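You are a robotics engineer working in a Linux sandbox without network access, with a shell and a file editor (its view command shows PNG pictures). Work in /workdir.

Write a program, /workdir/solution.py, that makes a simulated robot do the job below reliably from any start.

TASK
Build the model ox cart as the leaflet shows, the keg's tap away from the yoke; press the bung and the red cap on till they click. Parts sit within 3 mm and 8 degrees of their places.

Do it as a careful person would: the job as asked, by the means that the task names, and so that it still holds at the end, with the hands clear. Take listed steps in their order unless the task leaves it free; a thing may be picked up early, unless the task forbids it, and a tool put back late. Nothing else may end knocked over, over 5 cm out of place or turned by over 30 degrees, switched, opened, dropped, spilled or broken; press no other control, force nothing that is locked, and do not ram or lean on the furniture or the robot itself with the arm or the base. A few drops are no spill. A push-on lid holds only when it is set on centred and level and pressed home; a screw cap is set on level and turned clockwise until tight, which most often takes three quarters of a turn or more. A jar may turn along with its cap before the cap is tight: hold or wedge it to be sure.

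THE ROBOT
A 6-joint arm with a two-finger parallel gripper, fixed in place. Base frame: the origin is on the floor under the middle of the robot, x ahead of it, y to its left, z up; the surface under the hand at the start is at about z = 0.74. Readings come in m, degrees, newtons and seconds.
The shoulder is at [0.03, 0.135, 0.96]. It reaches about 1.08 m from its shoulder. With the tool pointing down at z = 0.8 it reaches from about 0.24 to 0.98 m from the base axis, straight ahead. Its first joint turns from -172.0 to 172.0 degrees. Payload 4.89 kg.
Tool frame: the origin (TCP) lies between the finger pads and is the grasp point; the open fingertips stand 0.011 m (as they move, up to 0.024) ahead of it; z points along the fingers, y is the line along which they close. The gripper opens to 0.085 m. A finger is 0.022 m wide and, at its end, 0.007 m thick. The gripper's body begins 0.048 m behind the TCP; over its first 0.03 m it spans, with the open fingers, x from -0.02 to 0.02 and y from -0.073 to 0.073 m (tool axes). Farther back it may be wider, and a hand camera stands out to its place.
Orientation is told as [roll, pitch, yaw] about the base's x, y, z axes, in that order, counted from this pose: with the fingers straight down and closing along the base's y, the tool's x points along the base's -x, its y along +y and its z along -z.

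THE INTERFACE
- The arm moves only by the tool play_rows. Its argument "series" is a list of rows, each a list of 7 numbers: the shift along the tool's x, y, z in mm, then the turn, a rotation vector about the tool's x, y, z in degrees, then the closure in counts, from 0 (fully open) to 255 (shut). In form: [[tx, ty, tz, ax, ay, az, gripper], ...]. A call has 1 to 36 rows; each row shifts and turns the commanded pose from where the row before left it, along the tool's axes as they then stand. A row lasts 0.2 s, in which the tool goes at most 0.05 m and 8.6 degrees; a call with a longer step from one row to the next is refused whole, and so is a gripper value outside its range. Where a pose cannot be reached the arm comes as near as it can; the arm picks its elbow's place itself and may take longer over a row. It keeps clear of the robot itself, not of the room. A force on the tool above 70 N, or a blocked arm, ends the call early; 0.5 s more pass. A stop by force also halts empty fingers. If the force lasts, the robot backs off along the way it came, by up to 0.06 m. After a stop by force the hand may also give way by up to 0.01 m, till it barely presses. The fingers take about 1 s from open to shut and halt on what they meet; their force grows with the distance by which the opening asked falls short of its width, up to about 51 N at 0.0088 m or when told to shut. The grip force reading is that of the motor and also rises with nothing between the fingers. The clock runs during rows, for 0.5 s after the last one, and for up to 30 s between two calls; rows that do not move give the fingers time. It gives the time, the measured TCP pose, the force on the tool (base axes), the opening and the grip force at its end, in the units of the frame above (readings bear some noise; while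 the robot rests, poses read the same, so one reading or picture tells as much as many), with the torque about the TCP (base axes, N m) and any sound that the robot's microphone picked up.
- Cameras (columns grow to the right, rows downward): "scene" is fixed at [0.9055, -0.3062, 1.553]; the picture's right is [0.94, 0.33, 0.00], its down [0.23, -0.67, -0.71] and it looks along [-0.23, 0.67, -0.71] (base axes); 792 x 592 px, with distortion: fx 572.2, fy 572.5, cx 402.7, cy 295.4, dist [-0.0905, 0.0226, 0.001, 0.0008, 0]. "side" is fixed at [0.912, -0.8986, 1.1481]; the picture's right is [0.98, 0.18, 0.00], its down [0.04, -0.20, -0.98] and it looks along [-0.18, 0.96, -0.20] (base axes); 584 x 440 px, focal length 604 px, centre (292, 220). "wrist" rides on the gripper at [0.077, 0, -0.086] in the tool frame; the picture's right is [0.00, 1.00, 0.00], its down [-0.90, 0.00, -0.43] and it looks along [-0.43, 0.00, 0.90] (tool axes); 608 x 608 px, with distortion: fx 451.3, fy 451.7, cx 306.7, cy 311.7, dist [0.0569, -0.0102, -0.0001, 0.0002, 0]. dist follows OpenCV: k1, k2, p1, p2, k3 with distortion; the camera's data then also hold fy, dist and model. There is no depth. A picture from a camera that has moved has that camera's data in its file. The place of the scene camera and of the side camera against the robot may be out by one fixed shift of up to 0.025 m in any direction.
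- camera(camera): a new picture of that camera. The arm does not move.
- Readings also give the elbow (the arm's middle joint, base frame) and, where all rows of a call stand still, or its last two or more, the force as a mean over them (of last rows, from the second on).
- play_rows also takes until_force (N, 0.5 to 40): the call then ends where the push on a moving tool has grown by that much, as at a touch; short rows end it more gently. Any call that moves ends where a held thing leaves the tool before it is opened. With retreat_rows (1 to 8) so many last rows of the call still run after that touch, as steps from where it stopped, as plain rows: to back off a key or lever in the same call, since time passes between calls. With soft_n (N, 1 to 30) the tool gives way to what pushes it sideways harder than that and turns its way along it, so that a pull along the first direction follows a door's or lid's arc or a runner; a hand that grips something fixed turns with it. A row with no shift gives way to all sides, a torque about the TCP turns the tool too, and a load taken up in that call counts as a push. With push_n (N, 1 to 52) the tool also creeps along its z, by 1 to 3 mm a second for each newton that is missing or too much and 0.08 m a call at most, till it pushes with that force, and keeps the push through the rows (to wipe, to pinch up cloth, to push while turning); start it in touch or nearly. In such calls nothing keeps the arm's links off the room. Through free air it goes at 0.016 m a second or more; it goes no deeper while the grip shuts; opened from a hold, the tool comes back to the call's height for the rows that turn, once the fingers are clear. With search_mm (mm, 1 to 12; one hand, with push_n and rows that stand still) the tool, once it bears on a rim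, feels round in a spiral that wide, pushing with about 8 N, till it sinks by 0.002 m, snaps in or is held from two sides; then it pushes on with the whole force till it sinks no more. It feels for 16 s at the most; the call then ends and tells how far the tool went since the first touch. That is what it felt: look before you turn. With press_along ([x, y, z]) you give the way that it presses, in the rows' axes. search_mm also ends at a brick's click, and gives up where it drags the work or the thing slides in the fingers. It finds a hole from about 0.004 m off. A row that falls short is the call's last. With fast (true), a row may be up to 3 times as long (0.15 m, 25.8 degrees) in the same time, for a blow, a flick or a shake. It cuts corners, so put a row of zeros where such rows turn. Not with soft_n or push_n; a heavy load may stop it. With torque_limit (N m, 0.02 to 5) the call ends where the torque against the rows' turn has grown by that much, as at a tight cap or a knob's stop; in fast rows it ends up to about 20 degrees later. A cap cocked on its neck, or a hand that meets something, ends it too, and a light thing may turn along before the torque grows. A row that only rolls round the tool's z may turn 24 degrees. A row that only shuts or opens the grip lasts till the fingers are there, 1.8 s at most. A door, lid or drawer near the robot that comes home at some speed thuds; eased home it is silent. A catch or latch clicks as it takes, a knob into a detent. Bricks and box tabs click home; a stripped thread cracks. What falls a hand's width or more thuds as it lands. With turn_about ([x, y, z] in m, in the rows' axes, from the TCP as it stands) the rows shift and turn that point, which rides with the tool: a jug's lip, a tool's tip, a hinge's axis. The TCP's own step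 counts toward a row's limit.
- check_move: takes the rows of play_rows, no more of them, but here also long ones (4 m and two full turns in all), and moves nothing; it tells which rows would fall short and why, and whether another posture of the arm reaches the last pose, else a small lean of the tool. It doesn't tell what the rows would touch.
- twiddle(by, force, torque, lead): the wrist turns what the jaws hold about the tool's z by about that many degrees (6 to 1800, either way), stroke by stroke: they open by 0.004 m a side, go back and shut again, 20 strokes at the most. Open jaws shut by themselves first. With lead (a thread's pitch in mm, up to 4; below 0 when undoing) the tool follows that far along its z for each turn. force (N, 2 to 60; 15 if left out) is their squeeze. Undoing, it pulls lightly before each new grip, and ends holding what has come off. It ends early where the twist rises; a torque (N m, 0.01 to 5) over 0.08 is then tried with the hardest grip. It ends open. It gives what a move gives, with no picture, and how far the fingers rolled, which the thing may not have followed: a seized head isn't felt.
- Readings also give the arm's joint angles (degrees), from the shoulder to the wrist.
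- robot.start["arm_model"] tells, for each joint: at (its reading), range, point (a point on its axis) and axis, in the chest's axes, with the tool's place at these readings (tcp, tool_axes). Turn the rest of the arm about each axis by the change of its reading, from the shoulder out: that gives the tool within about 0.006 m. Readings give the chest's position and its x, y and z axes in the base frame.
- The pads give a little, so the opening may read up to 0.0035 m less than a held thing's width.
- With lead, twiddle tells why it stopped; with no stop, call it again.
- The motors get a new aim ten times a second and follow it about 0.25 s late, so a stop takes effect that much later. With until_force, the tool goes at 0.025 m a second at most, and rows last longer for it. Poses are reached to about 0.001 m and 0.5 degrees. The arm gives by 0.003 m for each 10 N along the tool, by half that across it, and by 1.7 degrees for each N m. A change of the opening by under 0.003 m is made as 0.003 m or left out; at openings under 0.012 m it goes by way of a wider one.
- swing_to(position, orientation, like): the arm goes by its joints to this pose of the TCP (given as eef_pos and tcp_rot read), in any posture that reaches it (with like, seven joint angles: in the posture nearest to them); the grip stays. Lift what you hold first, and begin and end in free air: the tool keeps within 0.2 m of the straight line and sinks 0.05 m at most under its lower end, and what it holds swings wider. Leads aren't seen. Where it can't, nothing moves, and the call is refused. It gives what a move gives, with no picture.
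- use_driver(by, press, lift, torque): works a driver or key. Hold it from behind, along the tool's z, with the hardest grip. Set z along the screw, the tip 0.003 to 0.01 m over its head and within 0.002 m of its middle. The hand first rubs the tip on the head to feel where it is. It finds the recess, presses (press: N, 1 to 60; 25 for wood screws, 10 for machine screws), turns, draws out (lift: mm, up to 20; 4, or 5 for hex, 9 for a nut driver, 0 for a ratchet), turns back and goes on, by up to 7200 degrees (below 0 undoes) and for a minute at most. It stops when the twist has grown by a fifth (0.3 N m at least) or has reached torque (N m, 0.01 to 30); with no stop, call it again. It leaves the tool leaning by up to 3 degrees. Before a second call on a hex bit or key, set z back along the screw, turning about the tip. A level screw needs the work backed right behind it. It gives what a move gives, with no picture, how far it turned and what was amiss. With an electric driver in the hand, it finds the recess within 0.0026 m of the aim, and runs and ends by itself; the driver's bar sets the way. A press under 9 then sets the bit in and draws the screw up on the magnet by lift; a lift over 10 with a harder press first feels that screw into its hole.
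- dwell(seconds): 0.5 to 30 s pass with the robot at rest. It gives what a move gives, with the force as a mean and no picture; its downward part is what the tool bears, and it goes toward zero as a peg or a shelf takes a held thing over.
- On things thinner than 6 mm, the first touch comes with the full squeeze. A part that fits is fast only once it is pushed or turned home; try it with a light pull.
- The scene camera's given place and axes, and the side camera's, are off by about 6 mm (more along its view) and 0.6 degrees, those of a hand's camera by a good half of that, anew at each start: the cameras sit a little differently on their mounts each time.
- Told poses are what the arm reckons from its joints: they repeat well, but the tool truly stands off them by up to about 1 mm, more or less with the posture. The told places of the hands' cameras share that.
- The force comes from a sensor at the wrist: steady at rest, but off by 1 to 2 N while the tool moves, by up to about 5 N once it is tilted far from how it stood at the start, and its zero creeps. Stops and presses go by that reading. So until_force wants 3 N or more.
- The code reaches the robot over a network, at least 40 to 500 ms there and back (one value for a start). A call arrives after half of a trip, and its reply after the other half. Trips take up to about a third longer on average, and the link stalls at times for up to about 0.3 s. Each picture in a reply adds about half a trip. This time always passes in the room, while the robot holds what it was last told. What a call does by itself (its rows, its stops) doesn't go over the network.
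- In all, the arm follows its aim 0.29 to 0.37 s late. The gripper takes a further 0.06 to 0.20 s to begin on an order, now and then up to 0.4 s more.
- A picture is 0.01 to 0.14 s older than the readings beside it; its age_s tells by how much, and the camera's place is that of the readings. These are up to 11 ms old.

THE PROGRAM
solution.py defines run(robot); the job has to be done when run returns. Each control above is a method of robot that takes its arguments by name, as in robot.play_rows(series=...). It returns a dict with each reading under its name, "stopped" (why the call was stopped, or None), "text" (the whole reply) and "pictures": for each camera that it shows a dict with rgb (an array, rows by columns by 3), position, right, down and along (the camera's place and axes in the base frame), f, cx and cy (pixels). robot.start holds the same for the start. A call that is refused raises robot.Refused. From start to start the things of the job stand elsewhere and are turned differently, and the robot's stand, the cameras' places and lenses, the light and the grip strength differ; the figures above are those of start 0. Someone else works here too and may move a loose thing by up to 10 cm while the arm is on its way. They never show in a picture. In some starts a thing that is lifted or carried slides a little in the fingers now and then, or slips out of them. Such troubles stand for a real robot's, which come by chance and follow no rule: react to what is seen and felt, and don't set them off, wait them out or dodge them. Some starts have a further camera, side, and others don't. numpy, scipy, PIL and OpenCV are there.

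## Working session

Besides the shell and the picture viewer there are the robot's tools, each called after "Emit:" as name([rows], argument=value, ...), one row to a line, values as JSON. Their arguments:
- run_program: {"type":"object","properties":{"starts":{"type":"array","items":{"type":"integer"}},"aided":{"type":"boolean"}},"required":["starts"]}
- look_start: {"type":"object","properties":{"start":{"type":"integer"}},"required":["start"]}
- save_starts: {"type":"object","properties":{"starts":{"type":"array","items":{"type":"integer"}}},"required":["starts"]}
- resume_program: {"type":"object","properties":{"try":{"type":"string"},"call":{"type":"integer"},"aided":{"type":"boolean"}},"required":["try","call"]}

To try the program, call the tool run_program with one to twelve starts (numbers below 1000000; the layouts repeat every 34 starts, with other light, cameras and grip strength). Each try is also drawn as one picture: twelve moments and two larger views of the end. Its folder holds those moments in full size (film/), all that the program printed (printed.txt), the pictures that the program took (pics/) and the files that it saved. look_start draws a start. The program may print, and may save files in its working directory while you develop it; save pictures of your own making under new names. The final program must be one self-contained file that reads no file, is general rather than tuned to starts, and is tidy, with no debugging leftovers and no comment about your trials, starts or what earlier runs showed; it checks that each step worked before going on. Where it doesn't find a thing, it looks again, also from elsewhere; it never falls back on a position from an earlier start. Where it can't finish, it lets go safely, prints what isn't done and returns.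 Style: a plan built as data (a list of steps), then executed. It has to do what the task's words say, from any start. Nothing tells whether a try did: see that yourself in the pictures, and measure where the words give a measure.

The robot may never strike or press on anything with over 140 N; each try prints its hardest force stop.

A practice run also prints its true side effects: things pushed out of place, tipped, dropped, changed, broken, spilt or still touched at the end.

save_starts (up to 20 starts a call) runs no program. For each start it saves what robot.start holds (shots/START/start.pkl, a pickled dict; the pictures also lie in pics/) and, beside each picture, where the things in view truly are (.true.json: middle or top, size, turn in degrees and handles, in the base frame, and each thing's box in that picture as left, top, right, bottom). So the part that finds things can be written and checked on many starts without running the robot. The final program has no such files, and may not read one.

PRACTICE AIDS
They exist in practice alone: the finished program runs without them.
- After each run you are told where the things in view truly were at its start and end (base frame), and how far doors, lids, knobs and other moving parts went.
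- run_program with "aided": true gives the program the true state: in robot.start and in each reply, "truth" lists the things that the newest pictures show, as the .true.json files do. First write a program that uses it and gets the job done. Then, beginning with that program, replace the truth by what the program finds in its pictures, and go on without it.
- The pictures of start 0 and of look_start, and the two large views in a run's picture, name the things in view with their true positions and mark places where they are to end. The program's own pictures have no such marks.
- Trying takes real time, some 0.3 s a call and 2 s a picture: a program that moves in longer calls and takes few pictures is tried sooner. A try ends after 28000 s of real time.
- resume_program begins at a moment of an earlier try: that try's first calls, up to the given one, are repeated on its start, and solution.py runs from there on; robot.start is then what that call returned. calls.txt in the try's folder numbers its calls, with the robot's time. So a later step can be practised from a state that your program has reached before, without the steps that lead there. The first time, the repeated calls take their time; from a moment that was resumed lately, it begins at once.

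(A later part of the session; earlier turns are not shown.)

```bash
cd /workdir; cat src/i_job.py
```

```text
# ---------------------------------------------------------------- the job

# A part's place is given in its host's frame, and out is the shift from which it comes in.
Step = namedtuple("Step", "action kind host place out", defaults=[None] * 4)

PLAN = [
    Step("survey", "table"),
    *[Step("fit", "wheel", "frame", lying(Y, at=(-45, 67 * side, 78)), 61 * side * Y) for side in (1, -1)],
    *[Step("fit", "pin", "frame", pose((-45, 91.8 * side, 85.8)), 28 * Z) for side in (1, -1)],
    *[Step("fit", "saddle", "frame", pose((x, 0, 104)), 17 * Z) for x in (-73, -17)],
    Step("fit", "keg", "frame", pose((-45, 0, 140)), 20 * Z),
    Step("fit", "bung", "keg", pose((0, 0, 28.5)), 16 * Z),
    Step("press", "bung"),
    Step("check", "cart"),
    *[Step("fit", "stake", "frame", pose((x, y, 104)), 18 * Z) for x, y in STAKE_HOLES],
    Step("fit", "yoke", "frame", pose((135.4, 0, 104)), 28 * Z),
    Step("fit", "cap", "frame", pose((135.4, 0, 118)), 16 * Z),
    Step("press", "cap"),
    Step("check", "cart"),
]

# How far short of its place a part may be let go: it drops in by itself, or is pressed home afterwards.
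SHORT = {"wheel": 2, "pin": 10, "saddle": 4, "keg": 3.5, "bung": 5, "stake": 5, "yoke": 5, "cap": 5}
PRESSED = [step.kind for step in PLAN if step.action == "press"]
# By how much a host may have moved since it was last seen, along and about the base's axes.
PLAY = {**dict.fromkeys(("frame", *RACKS), (1.5, 1.5, 0.2, 0.1, 0.1, 1)), "keg": (0.7, 0.7, 0.3, 2, 2, 0.7)}
PUSHES = (12, 19, 26, 33, 40, 47, 54, 54, 54)
STAND_OFF, TRIES = 42, 10
# A step is tried again after a setback, and after a reckoning that its pictures did not allow.
MISHAPS = (Setback, ArithmeticError, LookupError, ValueError, cv2.error)


def squared(T, pinch):
    """A part's pose in the hand once the pads have centred it and turned it square to them."""
    axis = T[:3, :3] @ pinch.axis
    T = pivoted(T, swing(axis, np.sign(axis[1]) * Y), np.array(pinch.centre, float))
    return shifted(T, -apply(T, pinch.centre)[1] * Y)


def hover(site, stance):
    """The tool pose at which the held part is looked at before it goes to a site."""
    return shifted(stance.tool, site.out + 14 * unit(site.out))


class Builder:
    """Carries out the steps of the plan. For each step that is done, done holds the part that it dealt with."""

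    def __init__(self, robot):
        self.scene = Scene(robot)
        self.arm, self.done, self.move, self.shunned = self.scene.arm, {}, None, []

    def host(self, step):
        return self.scene.all(step.host)[0]

    def goal(self, step):
        T = self.host(step).T
        return T @ step.place, T[:3, :3] @ step.out

    def undo(self, part):
        """Counts a part as loose again."""
        self.done, part.host = {number: thing for number, thing in self.done.items() if thing is not part}, None

    # ---- handling one part

    def take(self, part):
        scene, arm, stance, grasp = self.scene, self.arm, self.move.take, self.move.grasp
        part.T, before = nearest_alike(part.kind, part.T, stance.tool @ inv(grasp.T)), shifted(stance.tool, STAND_OFF * stance.way)
        if scene.room().clearance(before, arm.opening) < 8 or arm.opening < stance.opening:
            arm.open_to(stance.opening)
        scene.travel(before, 40)
        views, others = [scene.look()], scene.bodies(part)
        hidden = agreement(part.shape, part.T, views, others)[1] < 25
        if not hidden and not scene.refit(part, views, (1.5, 1.5, 0.4, 1, 1, 3), others):
            if part.host:
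                part.host.doubted = True
            part.doubted = True
            raise Setback(f"the {part.kind} is not where it was")
        tool = part.T @ grasp.T
        arm.open_to(stance.opening)
        arm.line(shifted(tool, STAND_OFF * stance.way))
        stopped = arm.feel(tool, 8) and apart(arm.at, tool)[0] > 2
        part.host, arm.clicked = None, False
        if not stopped:
            arm.shut()
        if stopped or not (8 if grasp.pinch.rough else grasp.pinch.width - 4.5) < arm.opening < grasp.pinch.width + 2:
            arm.open_to(stance.opening)
            arm.line(shifted(tool, STAND_OFF * stance.way))
            self.shunned.append(tool)
            raise Setback(f"the fingers did not get hold of the {part.kind}")
        scene.held, scene.in_hand = part, squared(inv(arm.at) @ part.T, grasp.pinch)
        if arm.feel(shifted(arm.aim, self.move.origin.out), 40, 4):
            raise Setback(f"the {part.kind} did not come along")

    def holds(self):
        return self.arm.opening > min(self.move.grasp.pinch.width / 2, 8)

    def sight(self, view):
        """Corrects the pose of the held part, which may have slid in the fingers, and tells whether it was seen."""
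        scene, shape, pivot = self.scene, self.scene.held.shape, np.array(self.move.grasp.pinch.centre, float)
        others, was = scene.bodies(*scene.family(scene.held)), view.tool @ scene.in_hand
        across, trials = view.tool[:3, 1], []
        down = axes(across * across[2] - Z, across)
        for x, tip in sorted(itertools.product((0, -5, 5), (0, -12, 12, -25, 25)), key=np.linalg.norm):
            for z in (0, 3, -4, 8):
                T = shifted(pivoted(was, turn(across, tip), pivot), down @ (x, 0, z))
                T = fit(shape, T, [view], stiffness((0.8, 0.3, 4, 0.7, 5, 0.7), down), others, (12, 8, 5, 3, 2), pivot=pivot)
                trials.append((agreement(shape, T, [view], others)[0] - np.linalg.norm((x, z, tip / 3)) / 150, T))
            value, T = max(trials, key=lambda t: t[0])
            if value > 0.62:
                break
        if value < 0.3:
            return False
        slide = offset(was, T, pivot)
        if np.linalg.norm(slide[:3]) < 2.2 and np.linalg.norm(slide[3:]) < 5:
            T = fit(shape, T, [view], stiffness((0.17, 0.3, 0.17, 0.7, 1, 0.7), down), others, (3, 2), was, pivot)
        scene.in_hand = inv(view.tool) @ T
        return True

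    def tool_for(self, goal):
        return nearest_alike(self.scene.held.kind, goal, self.arm.aim @ self.scene.in_hand) @ inv(self.scene.in_hand)

    def line_up(self, step):
        """From a picture of the held part and its host: the tool pose that puts the part in its place."""
        scene, view, host, part = self.scene, self.scene.look(), self.host(step), self.scene.held
        if not self.sight(view):
            raise Setback(f"the {part.kind} is not to be seen in the hand")
        if not scene.refit(host, [view], PLAY[host.kind], scene.bodies(host) + [(part.shape, view.tool @ scene.in_hand)], (6, 4, 3, 2)):
            host.doubted = True
            raise Setback(f"the {host.kind} is not where it was")
        tool = self.tool_for(self.goal(step)[0])
        if scene.room().clearance(tool, self.arm.opening) < -1.5:
            raise Setback(f"the {part.kind} has slid too far in the fingers")
        return tool

    def let_go(self, stance):
        scene, arm, part = self.scene, self.arm, self.scene.held
        scene.move(part, arm.at @ scene.in_hand)
        scene.held = None
        arm.open_to(stance.opening)
        arm.feel(shifted(arm.aim, STAND_OFF * stance.way), 15, 5)

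    def slide_in(self, step, tool, force):
        """Slides the held part into its place, and tells how far short of it the part stops."""
        arm, way, free = self.arm, unit(self.goal(step)[1]), self.arm.force
        level = abs(way[2]) < 0.5
        if level:
            # A sideways push would move the light cart sooner than stop the hand, so the entry is checked by eye.
            arm.feel(shifted(tool, 0.65 * self.goal(step)[1]), force, 2)
            tool, before = self.line_up(step), tool
            if apart(tool, before)[0] > 4:
                return np.inf
            arm.aim = arm.at
            tool = shifted(arm.at, (tool - arm.at)[:3, 3] @ way * way)
        arm.feel(tool if level else shifted(tool, -2 * way), force, 2)
        if step.kind in PRESSED and step.host not in RACKS:
            # A catch springs back if it is let go half way, so it is pushed home while the fingers keep the part straight.
            for push in PUSHES:
                if not arm.clicked and 0.7 < (arm.at - tool)[:3, 3] @ way < 9.5:
                    arm.bear(free + push * way)
            arm.play([arm.at] * 2)
        return (arm.at - tool)[:3, 3] @ way

    def caught(self, step):
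        """Tells whether the part that was taken last has clicked home. From then on it must not be pulled."""
        return step.kind in PRESSED and step.host not in RACKS and self.arm.clicked

    def insert(self, step):
        scene, arm, stance, out = self.scene, self.arm, self.move.put, self.goal(step)[1]
        scene.travel(hover(self.move.site, stance), 40)
        for force, aside in ((9, 0), (12, 1.4), (15, -1.4), (20, 0)):
            tool = self.line_up(step)
            away = (tool @ scene.in_hand)[:3, 3] - (tool @ scene.mount)[:3, 3]
            tool = shifted(tool, aside * unit(np.cross(np.cross(out, away), out)))
            arm.line(shifted(tool, out))
            try:
                if self.slide_in(step, tool, force) < SHORT[step.kind] and self.holds() or self.caught(step):
                    return self.let_go(stance)
            finally:
                if scene.held:
                    arm.feel(shifted(tool, out + 6 * unit(out)), 25, 4)
            if not self.holds():
                raise Setback(f"the {step.kind} slipped out")
        self.shunned.append(tool)
        raise Setback(f"the {step.kind} does not go in")

    def set_down(self, site, stance):
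        scene, arm = self.scene, self.arm
        scene.travel(hover(site, stance), 40)
        tool = stance.tool
        if not self.move.grasp.pinch.rough and self.sight(scene.look()):
            if scene.room().clearance(self.tool_for(site.T), arm.opening) > -1:
                tool = self.tool_for(site.T)
        arm.line(shifted(tool, site.out))
        arm.feel(shifted(tool, -2 * unit(site.out)), 7, 2)
        self.let_go(stance)

    def nudge(self, part):
        """Slides a part that can't be grasped further into the open, and tells whether there was a way to."""
        scene, arm = self.scene, self.arm
        for _, start, opening, shift in Corner(scene.room(part), part.shape, part.T, scene.within_table).nudges():
            way_in = route(scene.room(), arm.aim, start, opening)
            if not way_in:
                continue
            arm.open_to(opening)
            arm.follow(way_in, 130)
            arm.shut()
            arm.feel(shifted(start, shift), 7, 4)
            arm.open_to(opening)
            scene.move(part, shifted(part.T, (arm.at - start)[:3, 3] * (1, 1, 0)))
            arm.feel(shifted(arm.aim, 25 * Z if opening and scene.room().clearance(shifted(arm.aim, 25 * Z), opening) > 0 else -5 * unit(shift)), 10)
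            return True
        return False

    def sits(self, step, part, views):
        """Tells whether the views show a part in its place or, if it is yet to be pressed, ready over it."""
        (home, out), others, proud = self.goal(step), self.scene.bodies(part), part.kind in PRESSED
        home, trials = nearest_alike(part.kind, home, part.T), []
        goals = [shifted(home, up * unit(out)) for up in ((0, 4, 8) if proud else [0])]
        stiff = stiffness((2, 0.5, 0.5, 6, 1, 1) if part.kind == "keg" else (0.4, 0.4, 3, 3, 3, 2), home[:3, :3])
        for goal in goals:
            for start in (goal, part.T):
                T = fit(part.shape, start, views, stiff, others, (6, 4, 3, 2), goal, 0 * X)
                trials.append((merit(part.shape, T, views, others, self.scene.palette), T))
        value, T = max(trials, key=lambda t: t[0])
        if value > 0.35:
            self.scene.move(part, T)
        far, turned = min(apart(T, nearest_alike(part.kind, goal, T)) for goal in goals)
        most_far, most_turned = (4, 25) if proud else (2, 5.5) if part.kind == "keg" else (2.5, 7.5)
        return value > 0.35 and far < most_far and turned < most_turned

    def verify(self, step, part, views):
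        """Tells whether a part sits right, looking again from close by if the given views leave a doubt."""
        scene, host = self.scene, self.host(step)

        def shown(views):
            scene.refit(host, views, PLAY[host.kind], scene.bodies(host), (6, 4, 3, 2))
            return self.sits(step, part, views)

        return shown(views) or shown(scene.inspect(part) or [])

    def recover(self):
        """Empties the hand after a setback: puts a held part down, or notes where it fell."""
        scene, arm, part = self.scene, self.arm, self.scene.held
        arm.play([arm.at] * 3)
        if not part or not self.holds():
            if part:
                scene.held, part.doubted = None, True
                scene.move(part, pose(arm.at[:3, 3] * (1, 1, 0) + TABLE * Z) @ RESTS[part.kind][0])
            arm.feel(shifted(arm.aim, 15 * Z), 10, 5)
            return
        try:
            self.set_down(self.move.origin, self.move.take)
        except Setback:
            arm.play([arm.at] * 3)
            if self.holds():
                arm.feel(shifted(arm.aim, (TABLE - arm.aim[2, 3]) * Z), 5, 5)
                self.let_go(self.move.take)
            else:
                self.recover()

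    # ---- the steps

    def survey(self, number, step):
        self.scene.survey()

    def places(self, part, room):
        """Sites at which a part can be laid on the bare table."""
        return [Site(room, part.kind, pose(place, turn(Z, yaw)) @ rest, LIFT, self.shunned)
                for place in self.scene.free_places(part, 5 if part.kind == "keg" else 10)
                for rest in STEADY_RESTS[part.kind] for yaw in range(0, 360, 45)]

    def seats(self, step, room):
        """Empty holes in which a peg can be stood for a regrasp: in the racks and, for a pin, in the other axle."""
        if step.kind not in ("pin", "bung", "stake"):
            return []
        seats = [step._replace(host=rack, place=place) for rack, place in SEATS[step.kind] if self.scene.all(rack)]
        seats += [other for other in PLAN if other.kind == step.kind == "pin" and other is not step]
        return [Site(room, step.kind, *self.goal(seat), self.shunned, seat) for seat in seats
                if all(apart(t.T, self.goal(seat)[0])[0] > 15 for t in self.scene.all(step.kind))]

    def bars(self, step, shape, T):
        """Tells whether a shape at this pose lies where the step's part has to pass."""
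        (goal, out), room = self.goal(step), Room(None, [(shape, T)])
        return any(room.gap(SHAPES[step.kind], shifted(goal, s * out)) < 6 for s in np.linspace(0, 1.3, 8))

    def plan_move(self, step, part, bearable=0, aside=False):
        """A part's next move toward the step's place or, if aside, out of its way. None if there is no such move.

        Regrasps are thought of if the direct move costs more than is bearable. A part that is in its place already is
        drawn out the way it came.
        """
        scene, (T, out) = self.scene, self.goal(step)
        room, off = scene.room(part), (part.T - T)[:3, 3]
        engaged = np.linalg.norm(np.cross(off, unit(out))) < 6 and np.linalg.norm(off) < np.linalg.norm(out)
        lies = shifted(part.T, max(0, TABLE - apply(part.T, part.shape.corners)[:, 2].min()) * Z)
        for _ in range(6):
            here = Site(room, part.kind, lies, out if engaged else LIFT, self.shunned)
            if aside:
                move = first_move(here, [], [s for s in self.places(part, room) if not self.bars(step, part.shape, s.T)])
            else:
                there = Site(room, part.kind, T, out, self.shunned, step)
                move = shared_grasp(here, there)
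                if not move or move.cost > bearable:
                    move = first_move(here, self.places(part, room) + self.seats(step, room), [there]) or move
            if not move:
                break
            lifted, load = shifted(move.take.tool, here.out), (part.shape, inv(move.grasp.T))
            if not route(scene.room(), self.arm.aim, shifted(move.take.tool, STAND_OFF * move.take.way), move.take.opening):
                self.shunned.append(move.take.tool)
            elif not route(room, lifted, hover(move.site, move.put), move.grasp.pinch.width, load):
                self.shunned.append(move.put.tool)
            else:
                return move

    def clear_way(self, step):
        """Moves the loose parts of other kinds that lie where the step's part has to pass."""
        for part in self.scene.all(*PINCHES):
            if not part.host and part.kind != step.kind and self.bars(step, part.shape, part.T):
                self.scene.locate(part)
                self.move = self.plan_move(step, part, aside=True)
                if self.move:
                    self.take(part)
                    self.set_down(self.move.site, self.move.put)
                elif not self.nudge(part):
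                    raise Setback(f"the {part.kind} is in the way")
                self.scene.locate(part)
                if self.bars(step, part.shape, part.T):
                    raise Setback(f"the {part.kind} is still in the way")

    def fit(self, number, step):
        scene = self.scene
        self.clear_way(step)
        spares = [t for t in scene.all(step.kind) if t not in self.done.values()]
        spares.sort(key=lambda t: (bool(t.host), np.linalg.norm(t.middle - self.goal(step)[0][:3, 3])))
        for moves in range(6 + len(spares)):
            if not spares:
                raise Setback(f"the hand can't get at the {step.kind}")
            part = spares[0]
            if not part.host or part.doubted:
                scene.locate(part)
            self.move = self.plan_move(step, part, 13 + 4 * moves)
            if not self.move:
                if part.host or self.plan_move(step, part, aside=True) or not self.nudge(part):
                    spares.pop(0)
                continue
            self.take(part)
            target = self.move.site.step
            if not target:
                self.set_down(self.move.site, self.move.put)
                continue
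            self.insert(target)
            if self.caught(target) or self.verify(target, part, [scene.look()]):
                part.host = self.host(target)
                if target is step:
                    return part
        raise Setback(f"the {step.kind} is not in its place")

    def press(self, number, step):
        """Presses a part home with the fingertips, unless it has clicked as it was fitted."""
        scene, arm, part, fitting = self.scene, self.arm, self.done[number - 1], PLAN[number - 1]
        if self.caught(fitting):
            return part
        room, over = scene.room(part), (fingertip(0) + 8) * Z
        tools = [pose(apply(part.T, part.shape.hi * Z) + over, looking(yaw)) for yaw in range(0, 360, 15)]
        tool = min(tools, key=lambda T: arm.kinematics.strain(T) - min(room.clearance(T, 0), 10) + apart(T, arm.aim)[1] / 100)
        arm.open_to(40)
        scene.travel(shifted(tool, 20 * Z), 30)
        if not self.verify(fitting, part, [scene.look()]):
            self.undo(part)
            raise Setback(f"the {part.kind} is not where it was")
        home = nearest_alike(part.kind, self.goal(fitting)[0], part.T)
        top = apply(part.T, part.shape.hi * Z)
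        lean = (apply(home, (part.shape.hi + (inv(home) @ part.T)[:3, 3]) * Z) - top) * (1, 1, 0)
        tool = pose(top + over + lean / 2, tool[:3, :3])
        scene.travel(shifted(tool, 10 * Z))
        arm.shut()
        free = arm.force
        arm.feel(shifted(tool, -17 * Z), 4, 2)
        if np.linalg.norm(lean) > 1.5:
            # A part that leans is stood up under a light touch; pressed as it is, it would shove its host aside.
            arm.play([shifted(arm.aim, lean * s) for s in np.linspace(0, 1, 8)], push_n=3)
            arm.aim = arm.at
        for push in PUSHES:
            if not arm.clicked:
                arm.bear(free + push * Z)
        arm.play([arm.at] * 2)
        arm.line(shifted(arm.at, 60 * Z))
        arm.open_to(40)
        if not (self.caught(fitting) or self.verify(fitting, part, [scene.look()]) and apart(part.T, home)[0] < 2):
            raise Setback(f"the {part.kind} did not click")
        scene.move(part, home)
        return part

    def check(self, number, step):
        """Looks over what is fitted so far and has not clicked. The saddles are hidden, but the keg shows how they sit."""
        scene, frame = self.scene, self.scene.all("frame")[0]
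        views = scene.views_of(frame, 4, 330, (0, 20))
        if not scene.refit(frame, views, PLAY["frame"], scene.bodies(frame)):
            frame.doubted = True
            raise Setback("the frame is not where it was")
        for n, part in sorted(self.done.items()):
            if PLAN[n].action == "fit" and part.kind not in ("saddle", *PRESSED) and not self.verify(PLAN[n], part, views):
                self.undo(part)
                raise Setback(f"the {part.kind} is out of place")

    def next_number(self, left):
        """Of like parts the farthest is fitted first, while the nearer places can still serve for a regrasp."""
        if PLAN[left[0]].action != "fit":
            return left[0]
        alike = [n for n in left if PLAN[n][:2] == PLAN[left[0]][:2]]
        return max(alike, key=lambda n: np.linalg.norm(self.goal(PLAN[n])[0][:2, 3]))

    def build(self):
        """Works through the plan, and returns the numbers of the steps that could not be done."""
        setbacks = [0] * len(PLAN)
        while True:
            left = [n for n in range(len(PLAN)) if n not in self.done]
            if not left or max(setbacks) >= TRIES:
                return left
            number = self.next_number(left)
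            step = PLAN[number]
            try:
                if setbacks[number] % 3 == 2 and self.scene.all("frame"):
                    self.scene.refresh()
                for thing in self.scene.things:
                    if thing.doubted and thing.kind in ("frame", "keg", *RACKS):
                        self.scene.locate(thing)
                self.done[number] = getattr(self, step.action)(number, step)
                self.shunned = []
            except MISHAPS as mishap:
                print(f"{step.action} {step.kind}: {mishap}")
                setbacks[number] += 1
                with contextlib.suppress(*MISHAPS):
                    self.recover()


def run(robot):
    left = Builder(robot).build()
    print("Not done: " + ", ".join(f"{PLAN[n].action} {PLAN[n].kind}" for n in left) if left else "The ox cart is built.")
```

```bash
cd /workdir; cat src/g_grasp.py
```

```text
# ---------------------------------------------------------------- choosing grasps

# The fingers close along axis on a width about centre, their tips one of the depths beyond it, at one of the leans.
# A rough pinch leaves open how the part lies in the fingers, so it only serves to fetch a part from an awkward place.
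Pinch = namedtuple("Pinch", "centre axis width depths cost leans rough", defaults=[range(0, 360, 15), False])
Grasp = namedtuple("Grasp", "T pinch cost")
Stance = namedtuple("Stance", "cost tool way opening")
Move = namedtuple("Move", "cost grasp take put origin site")

LIFT = 30 * Z
STEEP, BACKWARD = (0, 15, 30, 37.5, 45, 52.5, 60, 75, 90), (105, 120, 135, 150)


def askew(z, diameter, length, skews):
    """Rough pinches, not square to its axis, of a cylinder whose middle is at z."""
    return [Pinch((0, 0, z), turn(X, sign * skew) @ Y, round(np.abs(heading(skew)) @ (diameter, length, 0)), (3.5, 2.2),
                  7 + min(skew, 90 - skew) / 10, range(45, 136, 15), True) for skew in skews for sign in (-1, 1)]


PINCHES = {
    "wheel": [Pinch((0, 44, 0), Z, 12, (14,), 0, [180]), Pinch((0, 0, 11), Y, 28, (3,), 4, STEEP)],
    "pin": [Pinch((0, 0, z), Y, 13, (5, 3.5), (z - 9.5) / 4, STEEP) for z in (9.5, 12, 14.5, 16)]
    + [Pinch((0, 0, 9.5), Y, 13, (3.5,), 2, BACKWARD), Pinch((0, 0, -1), Z, 42, (4, 3), 5, [0])]
    + askew(9.5, 13, 18, (12, 25, 40)) + askew(-1, 4, 42, [78]),
    "bung": [Pinch((0, 0, z), Y, 18, (5, 3.5), (z - 8.5) / 4, STEEP) for z in (8.5, 11, 13.5)]
    + [Pinch((0, 0, z), Y, 18, (3.5,), 4 - z / 3.5, (*BACKWARD, 180)) for z in (7, 3)] + [Pinch((0, 0, 4.5), Z, 25, (5, 3.5), 3, [0])]
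    + askew(7.5, 18, 15, (15, 30, 45)) + askew(5, 13, 24, (60, 75)),
    "cap": [Pinch((0, 0, 7.5), Y, 18, (5, 3.5), 0, (*STEEP, *BACKWARD, 180)), Pinch((0, 0, 11.5), Y, 18, (3.5,), 3, STEEP),
            Pinch((0, 0, 10), Z, 20, (4,), 5, [0])] + askew(8, 18, 14, (20, 45)),
    "stake": [Pinch((0, 0, 63), Y, 12.2, (10, 5, 3.5), 0, STEEP), Pinch((0, 0, 40), Y, 12.5, (5, 3.5), 3, STEEP + BACKWARD),
              Pinch((0, 0, 12), Y, 13, (3.5,), 5, (60, 90, 120))],
    "saddle": [Pinch((0, 0, 6), X, 14, (4,), 0), Pinch((0, 18, 7), X, 14, (5,), 1.5),
               Pinch((0, 0, 10), Y, 58, (7, 4), 2), Pinch((0, 0, -1.5), Z, 19, (4,), 5)],
    "yoke": [Pinch((0, 0, 7), X, 20, (4.5,), 0), Pinch((0, 45, 11), X, 20, (7,), 3), Pinch((0, 45, 11), Z, 14, (6, 4), 5),
             Pinch((0, 0, 7), Z, 14, (6, 4), 5), Pinch((0, 70, 6.5), Z, 14.5, (6,), 8, rough=True)],
    "keg": [Pinch((0, 0, 0), turn(X, roll) @ Y, 57, (12, 6), 0.7 * (roll % 22.5 > 0)) for roll in np.arange(0, 180, 11.25)]
    + [Pinch((-27, 0, 0), turn(X, roll) @ Y, 55.5, (8,), 4) for roll in np.arange(0, 180, 22.5)],
}

# The turns about its own z axis after which a part looks as before.
ROUND = ("wheel", "pin", "bung", "cap", "stake")
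SPINS = {kind: np.array([pose(R=turn(Z, a)) for a in range(0, 360, 15 if kind in ROUND else 360 if kind == "keg" else 180)])
         for kind in PINCHES}
SPINS["wheel"] = np.r_[SPINS["wheel"], SPINS["wheel"] @ pose(R=turn(X, 180))]


def nearest_alike(kind, goal, T):
    """Of the poses in which a part looks as it does at the goal, the one nearest to T."""
    if kind not in ROUND:
        return min(goal @ SPINS[kind], key=lambda U: apart(U, T)[1])
    axis = -goal[:3, 2] if kind == "wheel" and goal[:3, 2] @ T[:3, 2] < 0 else goal[:3, 2]
    return pose(goal[:3, 3], swing(T[:3, 2], axis) @ T[:3, :3])


@functools.cache
def grasps(kind):
    """The tool poses, in a part's own frame, at which the fingers fit round it."""
    found, part = [], Room(None, [(SHAPES[kind], np.eye(4))])
    for pinch in PINCHES[kind]:
        first = np.cross(pinch.axis, X if abs(pinch.axis[0]) < 0.5 else -Y)
        for lean in pinch.leans:
            z = turn(pinch.axis, lean) @ first
            for (rank, depth), aside in itertools.product(enumerate(pinch.depths), (0, -3.8, 3.8, -7.5, 7.5)):
                R = axes(z, pinch.axis)
                T = pose(pinch.centre + R @ (aside, 0, depth - fingertip(pinch.width)), R)
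                if part.gap(hand_shape(round(pinch.width + 6)), T, 2) > 0.5:
                    cost = pinch.cost + 0.5 * rank + abs(aside) / 7
                    found += [Grasp(T, pinch, cost), Grasp(T @ pose(R=turn(Z, 180)), pinch, cost)]
    return found, np.array([g.T for g in found]), np.array([g.cost for g in found])


class Site:
    """A part's pose at which the hand takes it or lets it go.

    out is the shift that frees the part from there, shunned lists tool poses that have not worked, and step is the
    step that fits the part there, if it is not just put down.
    """

    def __init__(self, room, kind, T, out=LIFT, shunned=(), step=None):
        self.room, self.kind, self.T, self.out, self.step, self.known = room, kind, T, out, step, {}
        self.part = kind not in ROUND and Room(None, [(SHAPES[kind], T)])
        if kind in ROUND and abs(T[2, 2]) < 0.97:
            T = pose(T[:3, 3], axes(T[:3, 2], np.cross(Z, T[:3, 2])))
        all_grasps, from_tool, _ = grasps(kind)
        self.spun = T @ SPINS[kind]
        upward = self.spun[:, 2] @ from_tool
        widths, rough = np.array([(g.pinch.width + 4.5, g.pinch.rough) for g in all_grasps]).T[..., None]
        lowest = upward @ (0, 0, 0, 1) + fingertip(widths) * upward[..., 2] - 11 * np.abs(upward[..., 0]) \
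            - (widths / 2 + 7.5) * np.abs(upward[..., 1])
        possible = (upward[..., 2] < -0.42) & (lowest > TABLE + 0.5)
        possible &= (rough == 0) | (np.abs(upward[..., 1]) < 0.27) & (abs(T[2, 2]) < 0.5)
        numbers, spins = np.nonzero(possible)
        tools = self.spun[spins] @ from_tool[numbers]
        costs = room.kinematics.strain(tools) + 3 * np.maximum(tools[:, 2, :3] @ (-0.67, 0, 0.74) + 0.5, 0)
        for tool in shunned:
            costs += 4 * ((tools[:, :3, :3] * tool[:3, :3]).sum((1, 2)) > 2.9)
        self.costs = np.full(possible.shape, np.inf, np.float32)
        self.costs[possible] = costs
        self.least = self.costs.min(1)

    def stance(self, number, width):
        """The best way to stand at the part with one of its grasps, or None."""
        if number not in self.known:
            found = []
            for i in np.argsort(self.costs[number]):
                if self.costs[number, i] >= min([np.inf] + [s.cost - 0.3 for s in found]):
                    break
                found += self.tried(self.spun[i] @ grasps(self.kind)[1][number], self.costs[number, i], width)
            self.known[number] = min(found, key=lambda s: s.cost, default=None)
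            self.least[number] = min([np.inf] + [s.cost for s in found])
        return self.known[number]

    def tried(self, tool, cost, width):
        def least(poses, opening):
            found = np.inf
            for T in poses:
                found = min(found, self.room.clearance(T, opening))
                if found < 0.9:
                    break
            return found

        shut = least([tool, shifted(tool, self.out), shifted(tool, self.out / 2)], width)
        if shut >= 0.9:
            upward = unit(Z - tool[2, 1] * tool[:3, 1])
            for extra, (play, way) in enumerate(itertools.product((11, 7, 4.5), (upward, -tool[:3, 2]))):
                poses = [shifted(tool, s * way) for s in (0, 12, 26, 42)]
                if self.part and any(self.part.gap(hand_shape(round(width + play)), T, 2) < 0.5 for T in poses[1:]):
                    continue
                opened = least(poses, width + play)
                if opened >= 0.9:
                    tight = max(0, 1 - min(shut, opened) / 6)
                    return [Stance(cost + 0.5 * extra + 2.5 * tight ** 2, tool, way, width + play)]
        return []


def shared_grasp(here, there, patience=300):
    """The best move from one site to another with one grasp, or None."""
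    all_grasps, _, costs = grasps(here.kind)
    bounds, best = costs + here.least + there.least, None
    for number in np.argsort(bounds):
        if bounds[number] >= (best.cost - 0.5 if best else np.inf) or not patience:
            break
        grasp = all_grasps[number]
        a = here.stance(number, grasp.pinch.width)
        b = a and there.stance(number, grasp.pinch.width)
        patience -= bool(a)
        if b and (not best or grasp.cost + a.cost + b.cost < best.cost):
            best = Move(grasp.cost + a.cost + b.cost, grasp, a, b, here, there)
    return best


def first_move(start, stops, ends, patience=200):
    """The first move of the easiest way from a site to one of the ends, with regrasps at any of the stops.

    Moves are priced by a guess until they are on the best way, and only then worked out.
    """
    sites, base, moves = [start, *stops, *ends], grasps(start.kind)[2], {}
    ease = np.array([np.exp(-2 * site.least - base) for site in sites], np.float32)
    costs = 2.5 - np.log(ease @ ease.T + 1e-30) / 2
    for _ in range(patience):
        efforts = np.where(costs < 30, 3 + costs + costs ** 2 / 20, np.inf) + [5 * bool(site.step) for site in sites]
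        to_go = np.r_[np.full(1 + len(stops), np.inf), np.zeros(len(ends))]
        for _ in range(6):
            to_go = np.minimum(to_go, (efforts + to_go).min(1))
        if to_go[0] == np.inf:
            return None
        way = [0]
        while way[-1] <= len(stops):
            way.append(np.argmin(efforts[way[-1]] + to_go))
        leg = next((leg for leg in [tuple(way[-2:]), *zip(way, way[1:])] if leg not in moves), None)
        if not leg:
            return moves[0, way[1]]
        moves[leg] = shared_grasp(sites[leg[0]], sites[leg[1]])
        for i in leg:
            ease[i] = np.exp(-2 * sites[i].least - base)
            costs[i] = costs[:, i] = 2.5 - np.log(ease @ ease[i] + 1e-30) / 2
        for leg, move in moves.items():
            costs[leg] = move.cost if move else np.inf


# ---------------------------------------------------------------- getting a part out of a corner

# From start the tool goes by shift, with the part in a rough pinch or, if the opening is 0, ahead of the shut fingers.
Nudge = namedtuple("Nudge", "cost start opening shift")

SLANTS = [turn(Z, yaw) @ turn(Y, tilt) @ TOOL_DOWN @ turn(Z, roll) for yaw in range(0, 360, 10)
          for tilt in (0, 20, 35, 45, 52, 58, 64, 70) for roll in (0, 90, 180, 270) if not roll or tilt in (20, 35)]


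def openness(places, bodies):
    """Up to 1: how much room there is for the hand above some places, and how well it reaches them."""
    cone = np.mean([gaps(places + up * Z, bodies, 0.75 * up) / (0.75 * up) for up in (12, 28, 55, 80, 110)], 0)
    return cone - np.maximum(np.linalg.norm(places[:, :2], axis=1) - 920, 0) / 400


class Corner:
    """Finds ways to slide a part into the open. inside tells how far places lie within the known part of the table."""

    def __init__(self, room, shape, T, inside):
        self.room, self.part, self.points = room, Room(None, [(shape, T)]), apply(T, np.r_[shape.dots, shape.cloud])
        self.foot, self.ways = self.under(apply(T, shape.dots.mean(0)), self.points[:, 2].min() + 6), []
        snug = min(room.gap(shape, shifted(T, 3 * Z)), 0.5) - 1
        for way in map(heading, range(0, 360, 15)):
            places = [self.foot]
            while len(places) < 13 and places[-1][2] == self.foot[2]:
                shift = 10 * len(places) * way
                if inside(self.foot + shift) < min(inside(self.foot), 20) or room.gap(shape, shifted(T, shift + 3 * Z)) < snug:
                    break
                places.append(self.under(self.foot + shift, self.foot[2] + 1))
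            gains = 40 * openness(np.array(places), room.bodies) - np.arange(len(places)) / 10
            if gains.max() > gains[0] + 1:
                self.ways.append((way, gains[:gains.argmax() + 1] - gains[0]))

    def under(self, point, top):
        levels = footholds(point[None, :2], self.room.bodies)[:, 2]
        return np.r_[point[:2], max([TABLE, *levels[levels < top]])]

    def stand(self, point, R, opening):
        """The tool pose with the fingertips just off the ground below a point."""
        height = self.foot[2] + 2.5 + np.abs(R[2]) @ (11, 7.5 + opening / 2, 0)
        return pose(np.r_[point[:2], height] - fingertip(0.7 * opening) * R[:, 2], R)

    def slide(self, cost, start, opening, way, gains):
        """The best nudge, if any, from a start along one of the ways."""
        shifts = [(10 * n + 4 * (n > 0 and not opening)) * way for n in range(len(gains))]
        free = list(itertools.takewhile(lambda gap: gap > 1.2, (self.room.clearance(shifted(start, s), opening) for s in shifts)))
        n = np.argmax([0, *gains[1:len(free)]])
        return [Nudge(cost - gains[n] + 4 / min(free[:n + 1]), start, opening, shifts[n])] if gains[n] > 1 else []

    def pushes(self, R):
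        found = []
        for (way, gains), aside in itertools.product(self.ways, (0, 6, -6)):
            start = self.stand(self.foot + aside * np.cross(Z, way), R, 0)
            while (gap := self.part.gap(hand_shape(0), start, 4)) < 3:
                start = shifted(start, (gap - 5) * way)
            found += self.slide(2 + abs(aside) / 4, start, 0, way, gains)
        return found

    def drags(self, R):
        found = []
        for point in [self.foot, *self.points[np.argmax(self.points[:, :2] @ circle(1, 6).T, 0)] * 0.6 + 0.4 * self.foot]:
            x, y, z = apply(inv(self.stand(point, R, 20)), self.points).T
            between_pads = (np.abs(x) < 13) & (z < fingertip(20) + 2)
            if ((np.abs(x) < 9) & (z < fingertip(20) - 3)).any():
                lo, hi = y[between_pads].min(), y[between_pads].max()
                opening = round(hi - lo + 6)
                start = self.stand(point + (lo + hi) / 2 * R[:, 1], R, min(opening, 85))
                if opening < 75 and self.room.clearance(start, opening) > 1.2 and self.part.gap(hand_shape(opening), start, 2) > 1:
                    cost = np.linalg.norm((point - self.foot)[:2]) / 20
                    found += [nudge for way, gains in self.ways for nudge in self.slide(cost, start, opening, way, gains)]
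        return found

    def nudges(self):
        """Some of the best nudges, the best first."""
        tools, found = [self.stand(self.foot, R, 0) for R in SLANTS], []
        strains = self.room.kinematics.strain(np.array(tools))
        for number in np.argsort(strains)[:np.isfinite(strains).sum() if self.ways else 0]:
            if self.room.gap(hand_shape(0), tools[number]) > -6:
                R = SLANTS[number]
                some = self.pushes(R) + (self.drags(R) if abs(R[2, 1]) < 0.01 else [])
                found += [n._replace(cost=n.cost + strains[number]) for n in sorted(some, key=lambda n: n.cost)[:2]]
            if len(found) > 60:
                break
        return sorted(found, key=lambda nudge: nudge.cost)
```

```bash
cd /workdir; cat src/h_scene.py
```

```text
# ---------------------------------------------------------------- keeping track of the table

KIT = {"keg": 1, "saddle": 2, "pin": 2, "bung": 1, "cap": 1}
MIDDLE, SPAN = np.array([520.0, 520.0, TABLE]), 750

# Sweeps over the table: the hand's distance from the robot, its bearing, its yaw against that bearing, its slant.
SWEEPS = [
    [(500, b, 0, 0) for b in (80, 48, 16)] + [(790, b, 0, 0) for b in range(2, 85, 16)]
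    + [(700, b, 0, 35) for b in (68, 52, 36, 20)],
    [(800, b, 90, 0) for b in range(65, -20, -16)] + [(560, b, 70, 0) for b in (-15, 10, 35, 60)]
    + [(560, b, -90, 0) for b in (100, 75, 50, 25)] + [(800, b, -90, 0) for b in range(25, 100, 16)],
]


class Thing:
    """Something on the table, the host that it sits in or on, if any, and whether its pose is in doubt."""

    def __init__(self, kind, T, host=None):
        self.kind, self.shape, self.T, self.host, self.doubted = kind, SHAPES[kind], T, host, False

    def rides(self, other):
        return self.host is not None and (self.host is other or self.host.rides(other))

    @property
    def middle(self):
        return apply(self.T, self.shape.middle)


def looking(yaw, slant=0):
    """The hand pointing down, slanted the way that its camera looks."""
    return turn(Z, yaw) @ TOOL_DOWN @ turn(Y, -slant)


def pads_view(pictures, mount, opening):
    """The mean of some pictures, in which only the fingers stay sharp, with the camera placed to fit their pads."""
    view = View(dict(pictures[0], rgb=sum(np.float32(p["rgb"]) for p in pictures) / len(pictures)), mount)
    pads, here = pads_shape(opening), np.eye(4)
    shifts = np.array([pose(mount[:3, :3] @ v) for v in np.mgrid[-12:13, -10:11, -16:17].reshape(3, -1).T])
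    view.T = inv(shifts[Trace(pads, here, view).support(shifts).argmax()]) @ mount
    view.T = inv(fit(pads, here, [view], stiffness((3, 3, 3, 0.5, 0.5, 0.5)), (), (4, 3, 2, 2), pivot=view.T[:3, 3])) @ view.T
    view.tool = here
    return view


def adjusted(mount, sights):
    """Refines the camera's mount together with the poses of sights, each a (shape, pose, views, others, spread)."""
    first, poses = [mount] + [s[1] for s in sights], [mount] + [s[1] for s in sights]
    stiff = 1 / np.square(np.concatenate([(4, 4, 4, 0.7, 0.7, 0.7)] + [s[4] for s in sights]))
    for reach in (6, 4, 3, 2, 2):
        H, g = np.diag(stiff), stiff * np.concatenate([offset(T, U, 0 * X) for T, U in zip(poses, first)])
        for number, (shape, _, views, others, _) in enumerate(sights, 1):
            for view in views:
                view.T = view.tool @ poses[0]
                trace = Trace(shape, poses[number], view, others).search(reach)
                miss, weight, points, across = trace.errors(poses[number], max(1.5, 1.2 * reach))
                J = np.zeros((len(miss), len(stiff)))
                J[:, :6] = -gradient(points, across, view.T[:3, 3]) @ np.kron(np.eye(2), view.tool[:3, :3])
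                J[:, 6 * number:6 * number + 6] = gradient(points, across, poses[number][:3, 3])
                weight = weight / (0.6 * reach) ** 2
                H, g = H + J.T @ (J * weight[:, None]), g + J.T @ (weight * miss)
        poses = [nudged(T, step) for T, step in zip(poses, np.linalg.solve(H, g).reshape(-1, 6))]
    return poses


def table_map(views, bodies, palette):
    """A function that tells how far places lie within the known part of the table.

    That is the outline round all the things and, beside it, the wood whose grain the views agree on at the table's height.
    """
    cell, count, corner = 2.5, 560, np.array([-150, -250, TABLE])
    sums = np.zeros((4, count, count), np.float32)
    for view in views:
        image = np.dstack([np.log(view.image.mean(2) + 100), palette[view.code(), 0], ~view.covered(view.blockers + bodies)])
        grey, wood, seen = cv2.split(view.from_above(cv2.GaussianBlur(np.float32(image), (0, 0), 1.2), corner, cell, count))
        grain = np.clip(cv2.GaussianBlur(grey, (0, 0), 0.6) - cv2.GaussianBlur(grey, (0, 0), 2), -0.02, 0.02)
        sums += cv2.erode(np.float32(seen > 0.99), np.ones((9, 9))) * np.array([grain, grain ** 2, wood, seen])
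    grain, power, wood, seen = sums
    shared, own, wood, seen = (cv2.blur(a, (17, 17)) for a in (grain ** 2 - power, (seen - 1).clip(0) * power, wood, seen))
    known, corners = np.zeros((count, count), np.uint8), np.concatenate([apply(T, shape.corners) for shape, T in bodies])
    cv2.fillConvexPoly(known, cv2.convexHull(np.int32((corners - corner)[:, :2] / cell)), 1)

    def depth(mask):
        return cell * cv2.distanceTransform(mask, cv2.DIST_L2, 5)

    known |= (shared > 0.5 * own + 1e-7) & (wood > 0.75 * seen) & (depth(1 - known) < 170)
    known = np.uint8(depth(np.uint8(depth(1 - known) < 35)) > 35)
    within = depth(known) - depth(1 - known)
    return lambda places: within.T[tuple(np.int32((places - corner)[..., :2] / cell).clip(0, count - 1).T)]


class Scene:
    """What is known of the things, and the looking that keeps it up to date."""

    def __init__(self, robot):
        self.arm = Arm(robot)
        self.waypoint = self.arm.aim
        self.told = self.mount = inv(self.arm.at) @ camera_pose(robot.start["pictures"]["wrist"])
        self.things, self.decoys = [], []
        self.palette = self.within_table = self.held = self.in_hand = None

    def all(self, *kinds):
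        return [t for t in self.things if t.kind in kinds]

    def bodies(self, *without):
        return [(t.shape, t.T) for t in self.things if t not in without and t is not self.held]

    def family(self, thing):
        return [t for t in self.things if t is thing or t.rides(thing)]

    def room(self, without=None):
        return Room(self.arm.kinematics, self.bodies(*self.family(without), *self.family(self.held)))

    def move(self, thing, T):
        for rider in self.things:
            if rider.host is thing:
                self.move(rider, T @ inv(thing.T) @ rider.T)
        thing.T = T

    def travel(self, T, wary=0):
        if np.isnan(self.arm.kinematics.joints(self.arm.aim)[0]):
            self.arm.line(self.waypoint)
        load = self.held and (self.held.shape, self.in_hand)
        poses = route(self.room(), self.arm.aim, T, self.arm.opening, load)
        if poses is None:
            raise Blocked("there is no free way for the arm")
        self.arm.follow(poses, wary)
        self.waypoint = T

    def view(self, picture):
        tool = camera_pose(picture) @ inv(self.told)
        return View(picture, tool @ self.mount, tool, [(hand_shape(round(self.arm.opening), False), tool)])

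    def picture(self):
        """Takes a picture. The arm's readings are made to agree with its place, which is what things are measured from."""
        picture = self.arm.picture()
        self.arm.reckon_from(camera_pose(picture) @ inv(self.told))
        return picture

    def look(self):
        return self.view(self.picture())

    def tour(self, stops):
        """Pictures from those of some tool poses that the arm can get to."""
        pictures = []
        for T in stops:
            try:
                self.travel(T)
            except Blocked:
                continue
            self.arm.open_to(85)
            pictures.append(self.picture())
        return pictures

    def sweep(self, number):
        return self.tour([pose(reach * heading(at) + (TABLE + 320) * Z, looking(at + yaw, slant))
                          for reach, at, yaw, slant in SWEEPS[number % len(SWEEPS)]])

    def vantages(self, thing, count, distance, slants=(0, 20)):
        """Tool poses from which the camera has a good look at a thing, from different sides."""
        room, others, target, options = self.room(), self.bodies(thing), thing.middle, []
        for yaw, slant, more in itertools.product(range(0, 360, 30), slants, (0, 70, 150)):
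            R = looking(yaw, slant)
            along = R @ self.mount[:3, :3] @ unit((0, -0.1, 1))
            T = pose(target - (distance + more) * along - R @ self.mount[:3, 3], R)
            options.append((0.6 * self.arm.kinematics.strain(T) + more / 50 + rotvec(R @ self.arm.aim[:3, :3].T)[2] ** 2 / 4e4, T, along))
        points = apply(thing.T, thing.shape.dots[::12])

        @functools.cache
        def flaw(number):
            T = options[number][1]
            if room.clearance(T, 85) < 19:
                return np.inf
            hidden = np.zeros(len(points), bool)
            for shape, U in others:
                hidden |= shape.hides(apply(inv(U), points), apply(inv(U) @ T, self.mount[:3, 3]))
            return 10 * hidden.mean()

        chosen = []
        for _ in range(count):
            costs = [cost + sum(max(0, 50 - angle(along, options[c][2])) / 7 for c in chosen) for cost, _, along in options]
            best = (np.inf, None)
            for number in np.argsort(costs):
                if costs[number] < best[0] and number not in chosen:
                    best = min(best, (costs[number] + flaw(number), number), key=lambda b: b[0])
            if best[1] is not None:
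                chosen.append(best[1])
        return [options[number][1] for number in chosen]

    def views_of(self, thing, count, distance, slants=(0, 20)):
        return [self.view(p) for p in self.tour(self.vantages(thing, count, distance, slants))]

    def spot(self, kind, views, centre=MIDDLE, span=SPAN, thing=None):
        """The merit and the pose of a thing in the views: of a known one, or else of one more of its kind."""
        others = self.bodies(*self.family(thing))
        fixtures = [(t.shape, t.T) for t in self.all("frame", *RACKS) if kind in PINCHES]
        fallen = bool(thing and fixtures and (thing.doubted or kind == "cap"))
        starts = ([thing.T] if thing else []) + guesses(kind, views, others, fixtures, self.palette, centre, span, fallen)
        if fallen and kind == "bung":
            starts += outlines_on((SHAPES["frame"], self.all("frame")[0].T), kind, views)
        starts = [T for T in starts if all(np.linalg.norm(apply(T, SHAPES[kind].middle) - d) > 15 for d in self.decoys)]
        return best_fit(kind, starts, views, others, self.palette)

    def add_fixtures(self, views):
        for kind in ("frame", *RACKS):
            if not self.all(kind):
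                value, T = self.spot(kind if kind == "frame" else "full " + kind, views)
                if value > 0.5:
                    rack = Thing(kind, T)
                    self.things += [rack] + [Thing(RACKS[kind], T @ U, rack) for _, U in SEATS.get(RACKS.get(kind), [])]
        for _ in range(2 - len(self.all("leaflet"))):
            others = self.bodies()
            hems = guesses("hem", views, others, [], self.palette, MIDDLE, SPAN)
            value, T = max((leaflet_at(hem, views, others, self.palette) for hem in hems), key=lambda f: f[0], default=(0, None))
            if value > 0.35:
                self.things.append(Thing("leaflet", T))

    def add_parts(self, views):
        for kind, count in KIT.items():
            for _ in range(count - len(self.all(kind))):
                value, T = self.spot(kind, views)
                self.things.append(Thing(kind, T if value > 0.3 else pose(MIDDLE - 100 * Z)))

    def calibrate(self, pads, views):
        fixtures = self.all("frame", *RACKS)
        sights = [(t.shape, t.T, views, self.bodies(t), (5, 5, 1, 0.05, 0.05, 3)) for t in fixtures]
        sights.append((pads_shape(round(self.arm.opening, 1)), np.eye(4), [pads], (), (0.6, 0.6, 0.3, 0.2, 0.15, 0.4)))
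        mount, *poses, shift = adjusted(self.mount, sights)
        for thing, T in zip(fixtures, poses):
            self.move(thing, T)
        for view in views:
            view.T = view.tool @ mount
        self.mount, self.told = inv(shift) @ mount, inv(shift) @ self.told

    def survey(self):
        """Finds how the camera sits, the cart's frame, the racks, the leaflets and the loose parts."""
        pictures = self.sweep(0)
        pads = pads_view(pictures, self.told, round(self.arm.opening, 1))
        self.mount, views = pads.T, []
        for number in range(1, len(SWEEPS) + 1):
            views += [self.view(p) for p in pictures]
            self.palette = palette_from(views)
            self.add_fixtures(views)
            if len(self.all("frame", *RACKS)) > len(RACKS) or number == len(SWEEPS):
                break
            pictures = self.sweep(number)
        if not self.all("frame"):
            raise Setback("the cart's frame is not to be seen")
        views += self.views_of(self.all("frame")[0], 4, 340, [0])
        self.calibrate(pads, views)
        self.add_parts(views)
        self.within_table = table_map(views, self.bodies(), self.palette)

    def inspect(self, thing):
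        """Looks at a thing from close by. Gives the views if it is where it was thought to be, or near it."""
        for _ in range(2):
            slants = (0, 20, 40) if thing.doubted else (0, 20)
            views = self.views_of(thing, 3 if thing.kind == "keg" else 2, 170 + 1.1 * thing.shape.radius, slants)
            value, T = self.spot(thing.kind, views, thing.middle, 125, thing)
            if value < 0.5 or agreement(thing.shape, T, views, self.bodies(thing))[1] < 40:
                return None
            moved = np.linalg.norm(apply(T, thing.shape.middle) - thing.middle)
            self.move(thing, T)
            if moved < 35:
                break
        thing.doubted = False
        return views

    def locate(self, thing):
        """Looks for a thing where it was last, then round about from above and from low down, then all over the table."""
        self.decoys, last = [], thing.T
        if self.inspect(thing):
            return
        thing.doubted, rounds = True, [(3, 400, (0, 25)), (5, 330, [35])]
        for number in range(len(rounds) + len(SWEEPS)):
            if number < len(rounds):
                views, region = self.views_of(thing, *rounds[number]), (thing.middle, 320)
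            else:
                views, region = [self.view(p) for p in self.sweep(number + 1)], (MIDDLE, SPAN)
            for _ in range(3):
                value, T = self.spot(thing.kind, views, *region, thing)
                if value < 0.35:
                    break
                self.move(thing, T)
                if self.inspect(thing):
                    return
                self.decoys.append(apply(T, thing.shape.middle))
                self.move(thing, last)
        raise Setback(f"a {thing.kind} is not to be seen")

    def refresh(self):
        """Looks over the table for things that have been moved."""
        views = [self.view(p) for p in self.sweep(0)]
        for thing in self.things:
            others = self.bodies(thing)
            if not thing.host and thing.kind != "leaflet" and merit(thing.shape, thing.T, views, others, self.palette) < 0.4:
                value, T = self.spot(thing.kind, views, thing.middle, 130, thing)
                if value > 0.4:
                    self.move(thing, T)
        self.add_fixtures(views)

    def refit(self, thing, views, spread, others, reaches=(8, 5, 3, 2)):
        """Corrects a thing's pose from some views, and tells whether they show it there."""
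        T = fit(thing.shape, thing.T, views, stiffness(spread), others, reaches)
        share, count = agreement(thing.shape, T, views, others)
        seen = share * count / (count + 8) > 0.6 or merit(thing.shape, T, views, others, self.palette) > 0.4
        if seen:
            self.move(thing, T)
        return seen

    def free_places(self, part, count):
        """Bare bits of table, handy for the arm, on which a part can be laid down."""
        grid = np.c_[np.mgrid[0:1000:25, -100:1000:25].reshape(2, -1).T, np.full(40 * 44, TABLE)]
        inside = self.within_table(grid)
        space = np.min([gaps(grid + up * Z, self.bodies(part), 200) for up in (1, 60, 120)], 0) - part.shape.radius
        costs = np.abs(np.linalg.norm(grid[:, :2], axis=1) - 640) / 8 - np.minimum(space, 80)
        costs += np.linalg.norm(grid - part.middle, axis=1) / 12 - np.minimum(inside, 70 + part.shape.radius)
        costs[(space < 12) | (inside < 25 + part.shape.radius / 2)] = np.inf
        places = []
        while len(places) < count and costs.min() < np.inf:
            places.append(grid[costs.argmin()])
            costs[np.linalg.norm(grid - places[-1], axis=1) < 105] = np.inf
        return places
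```

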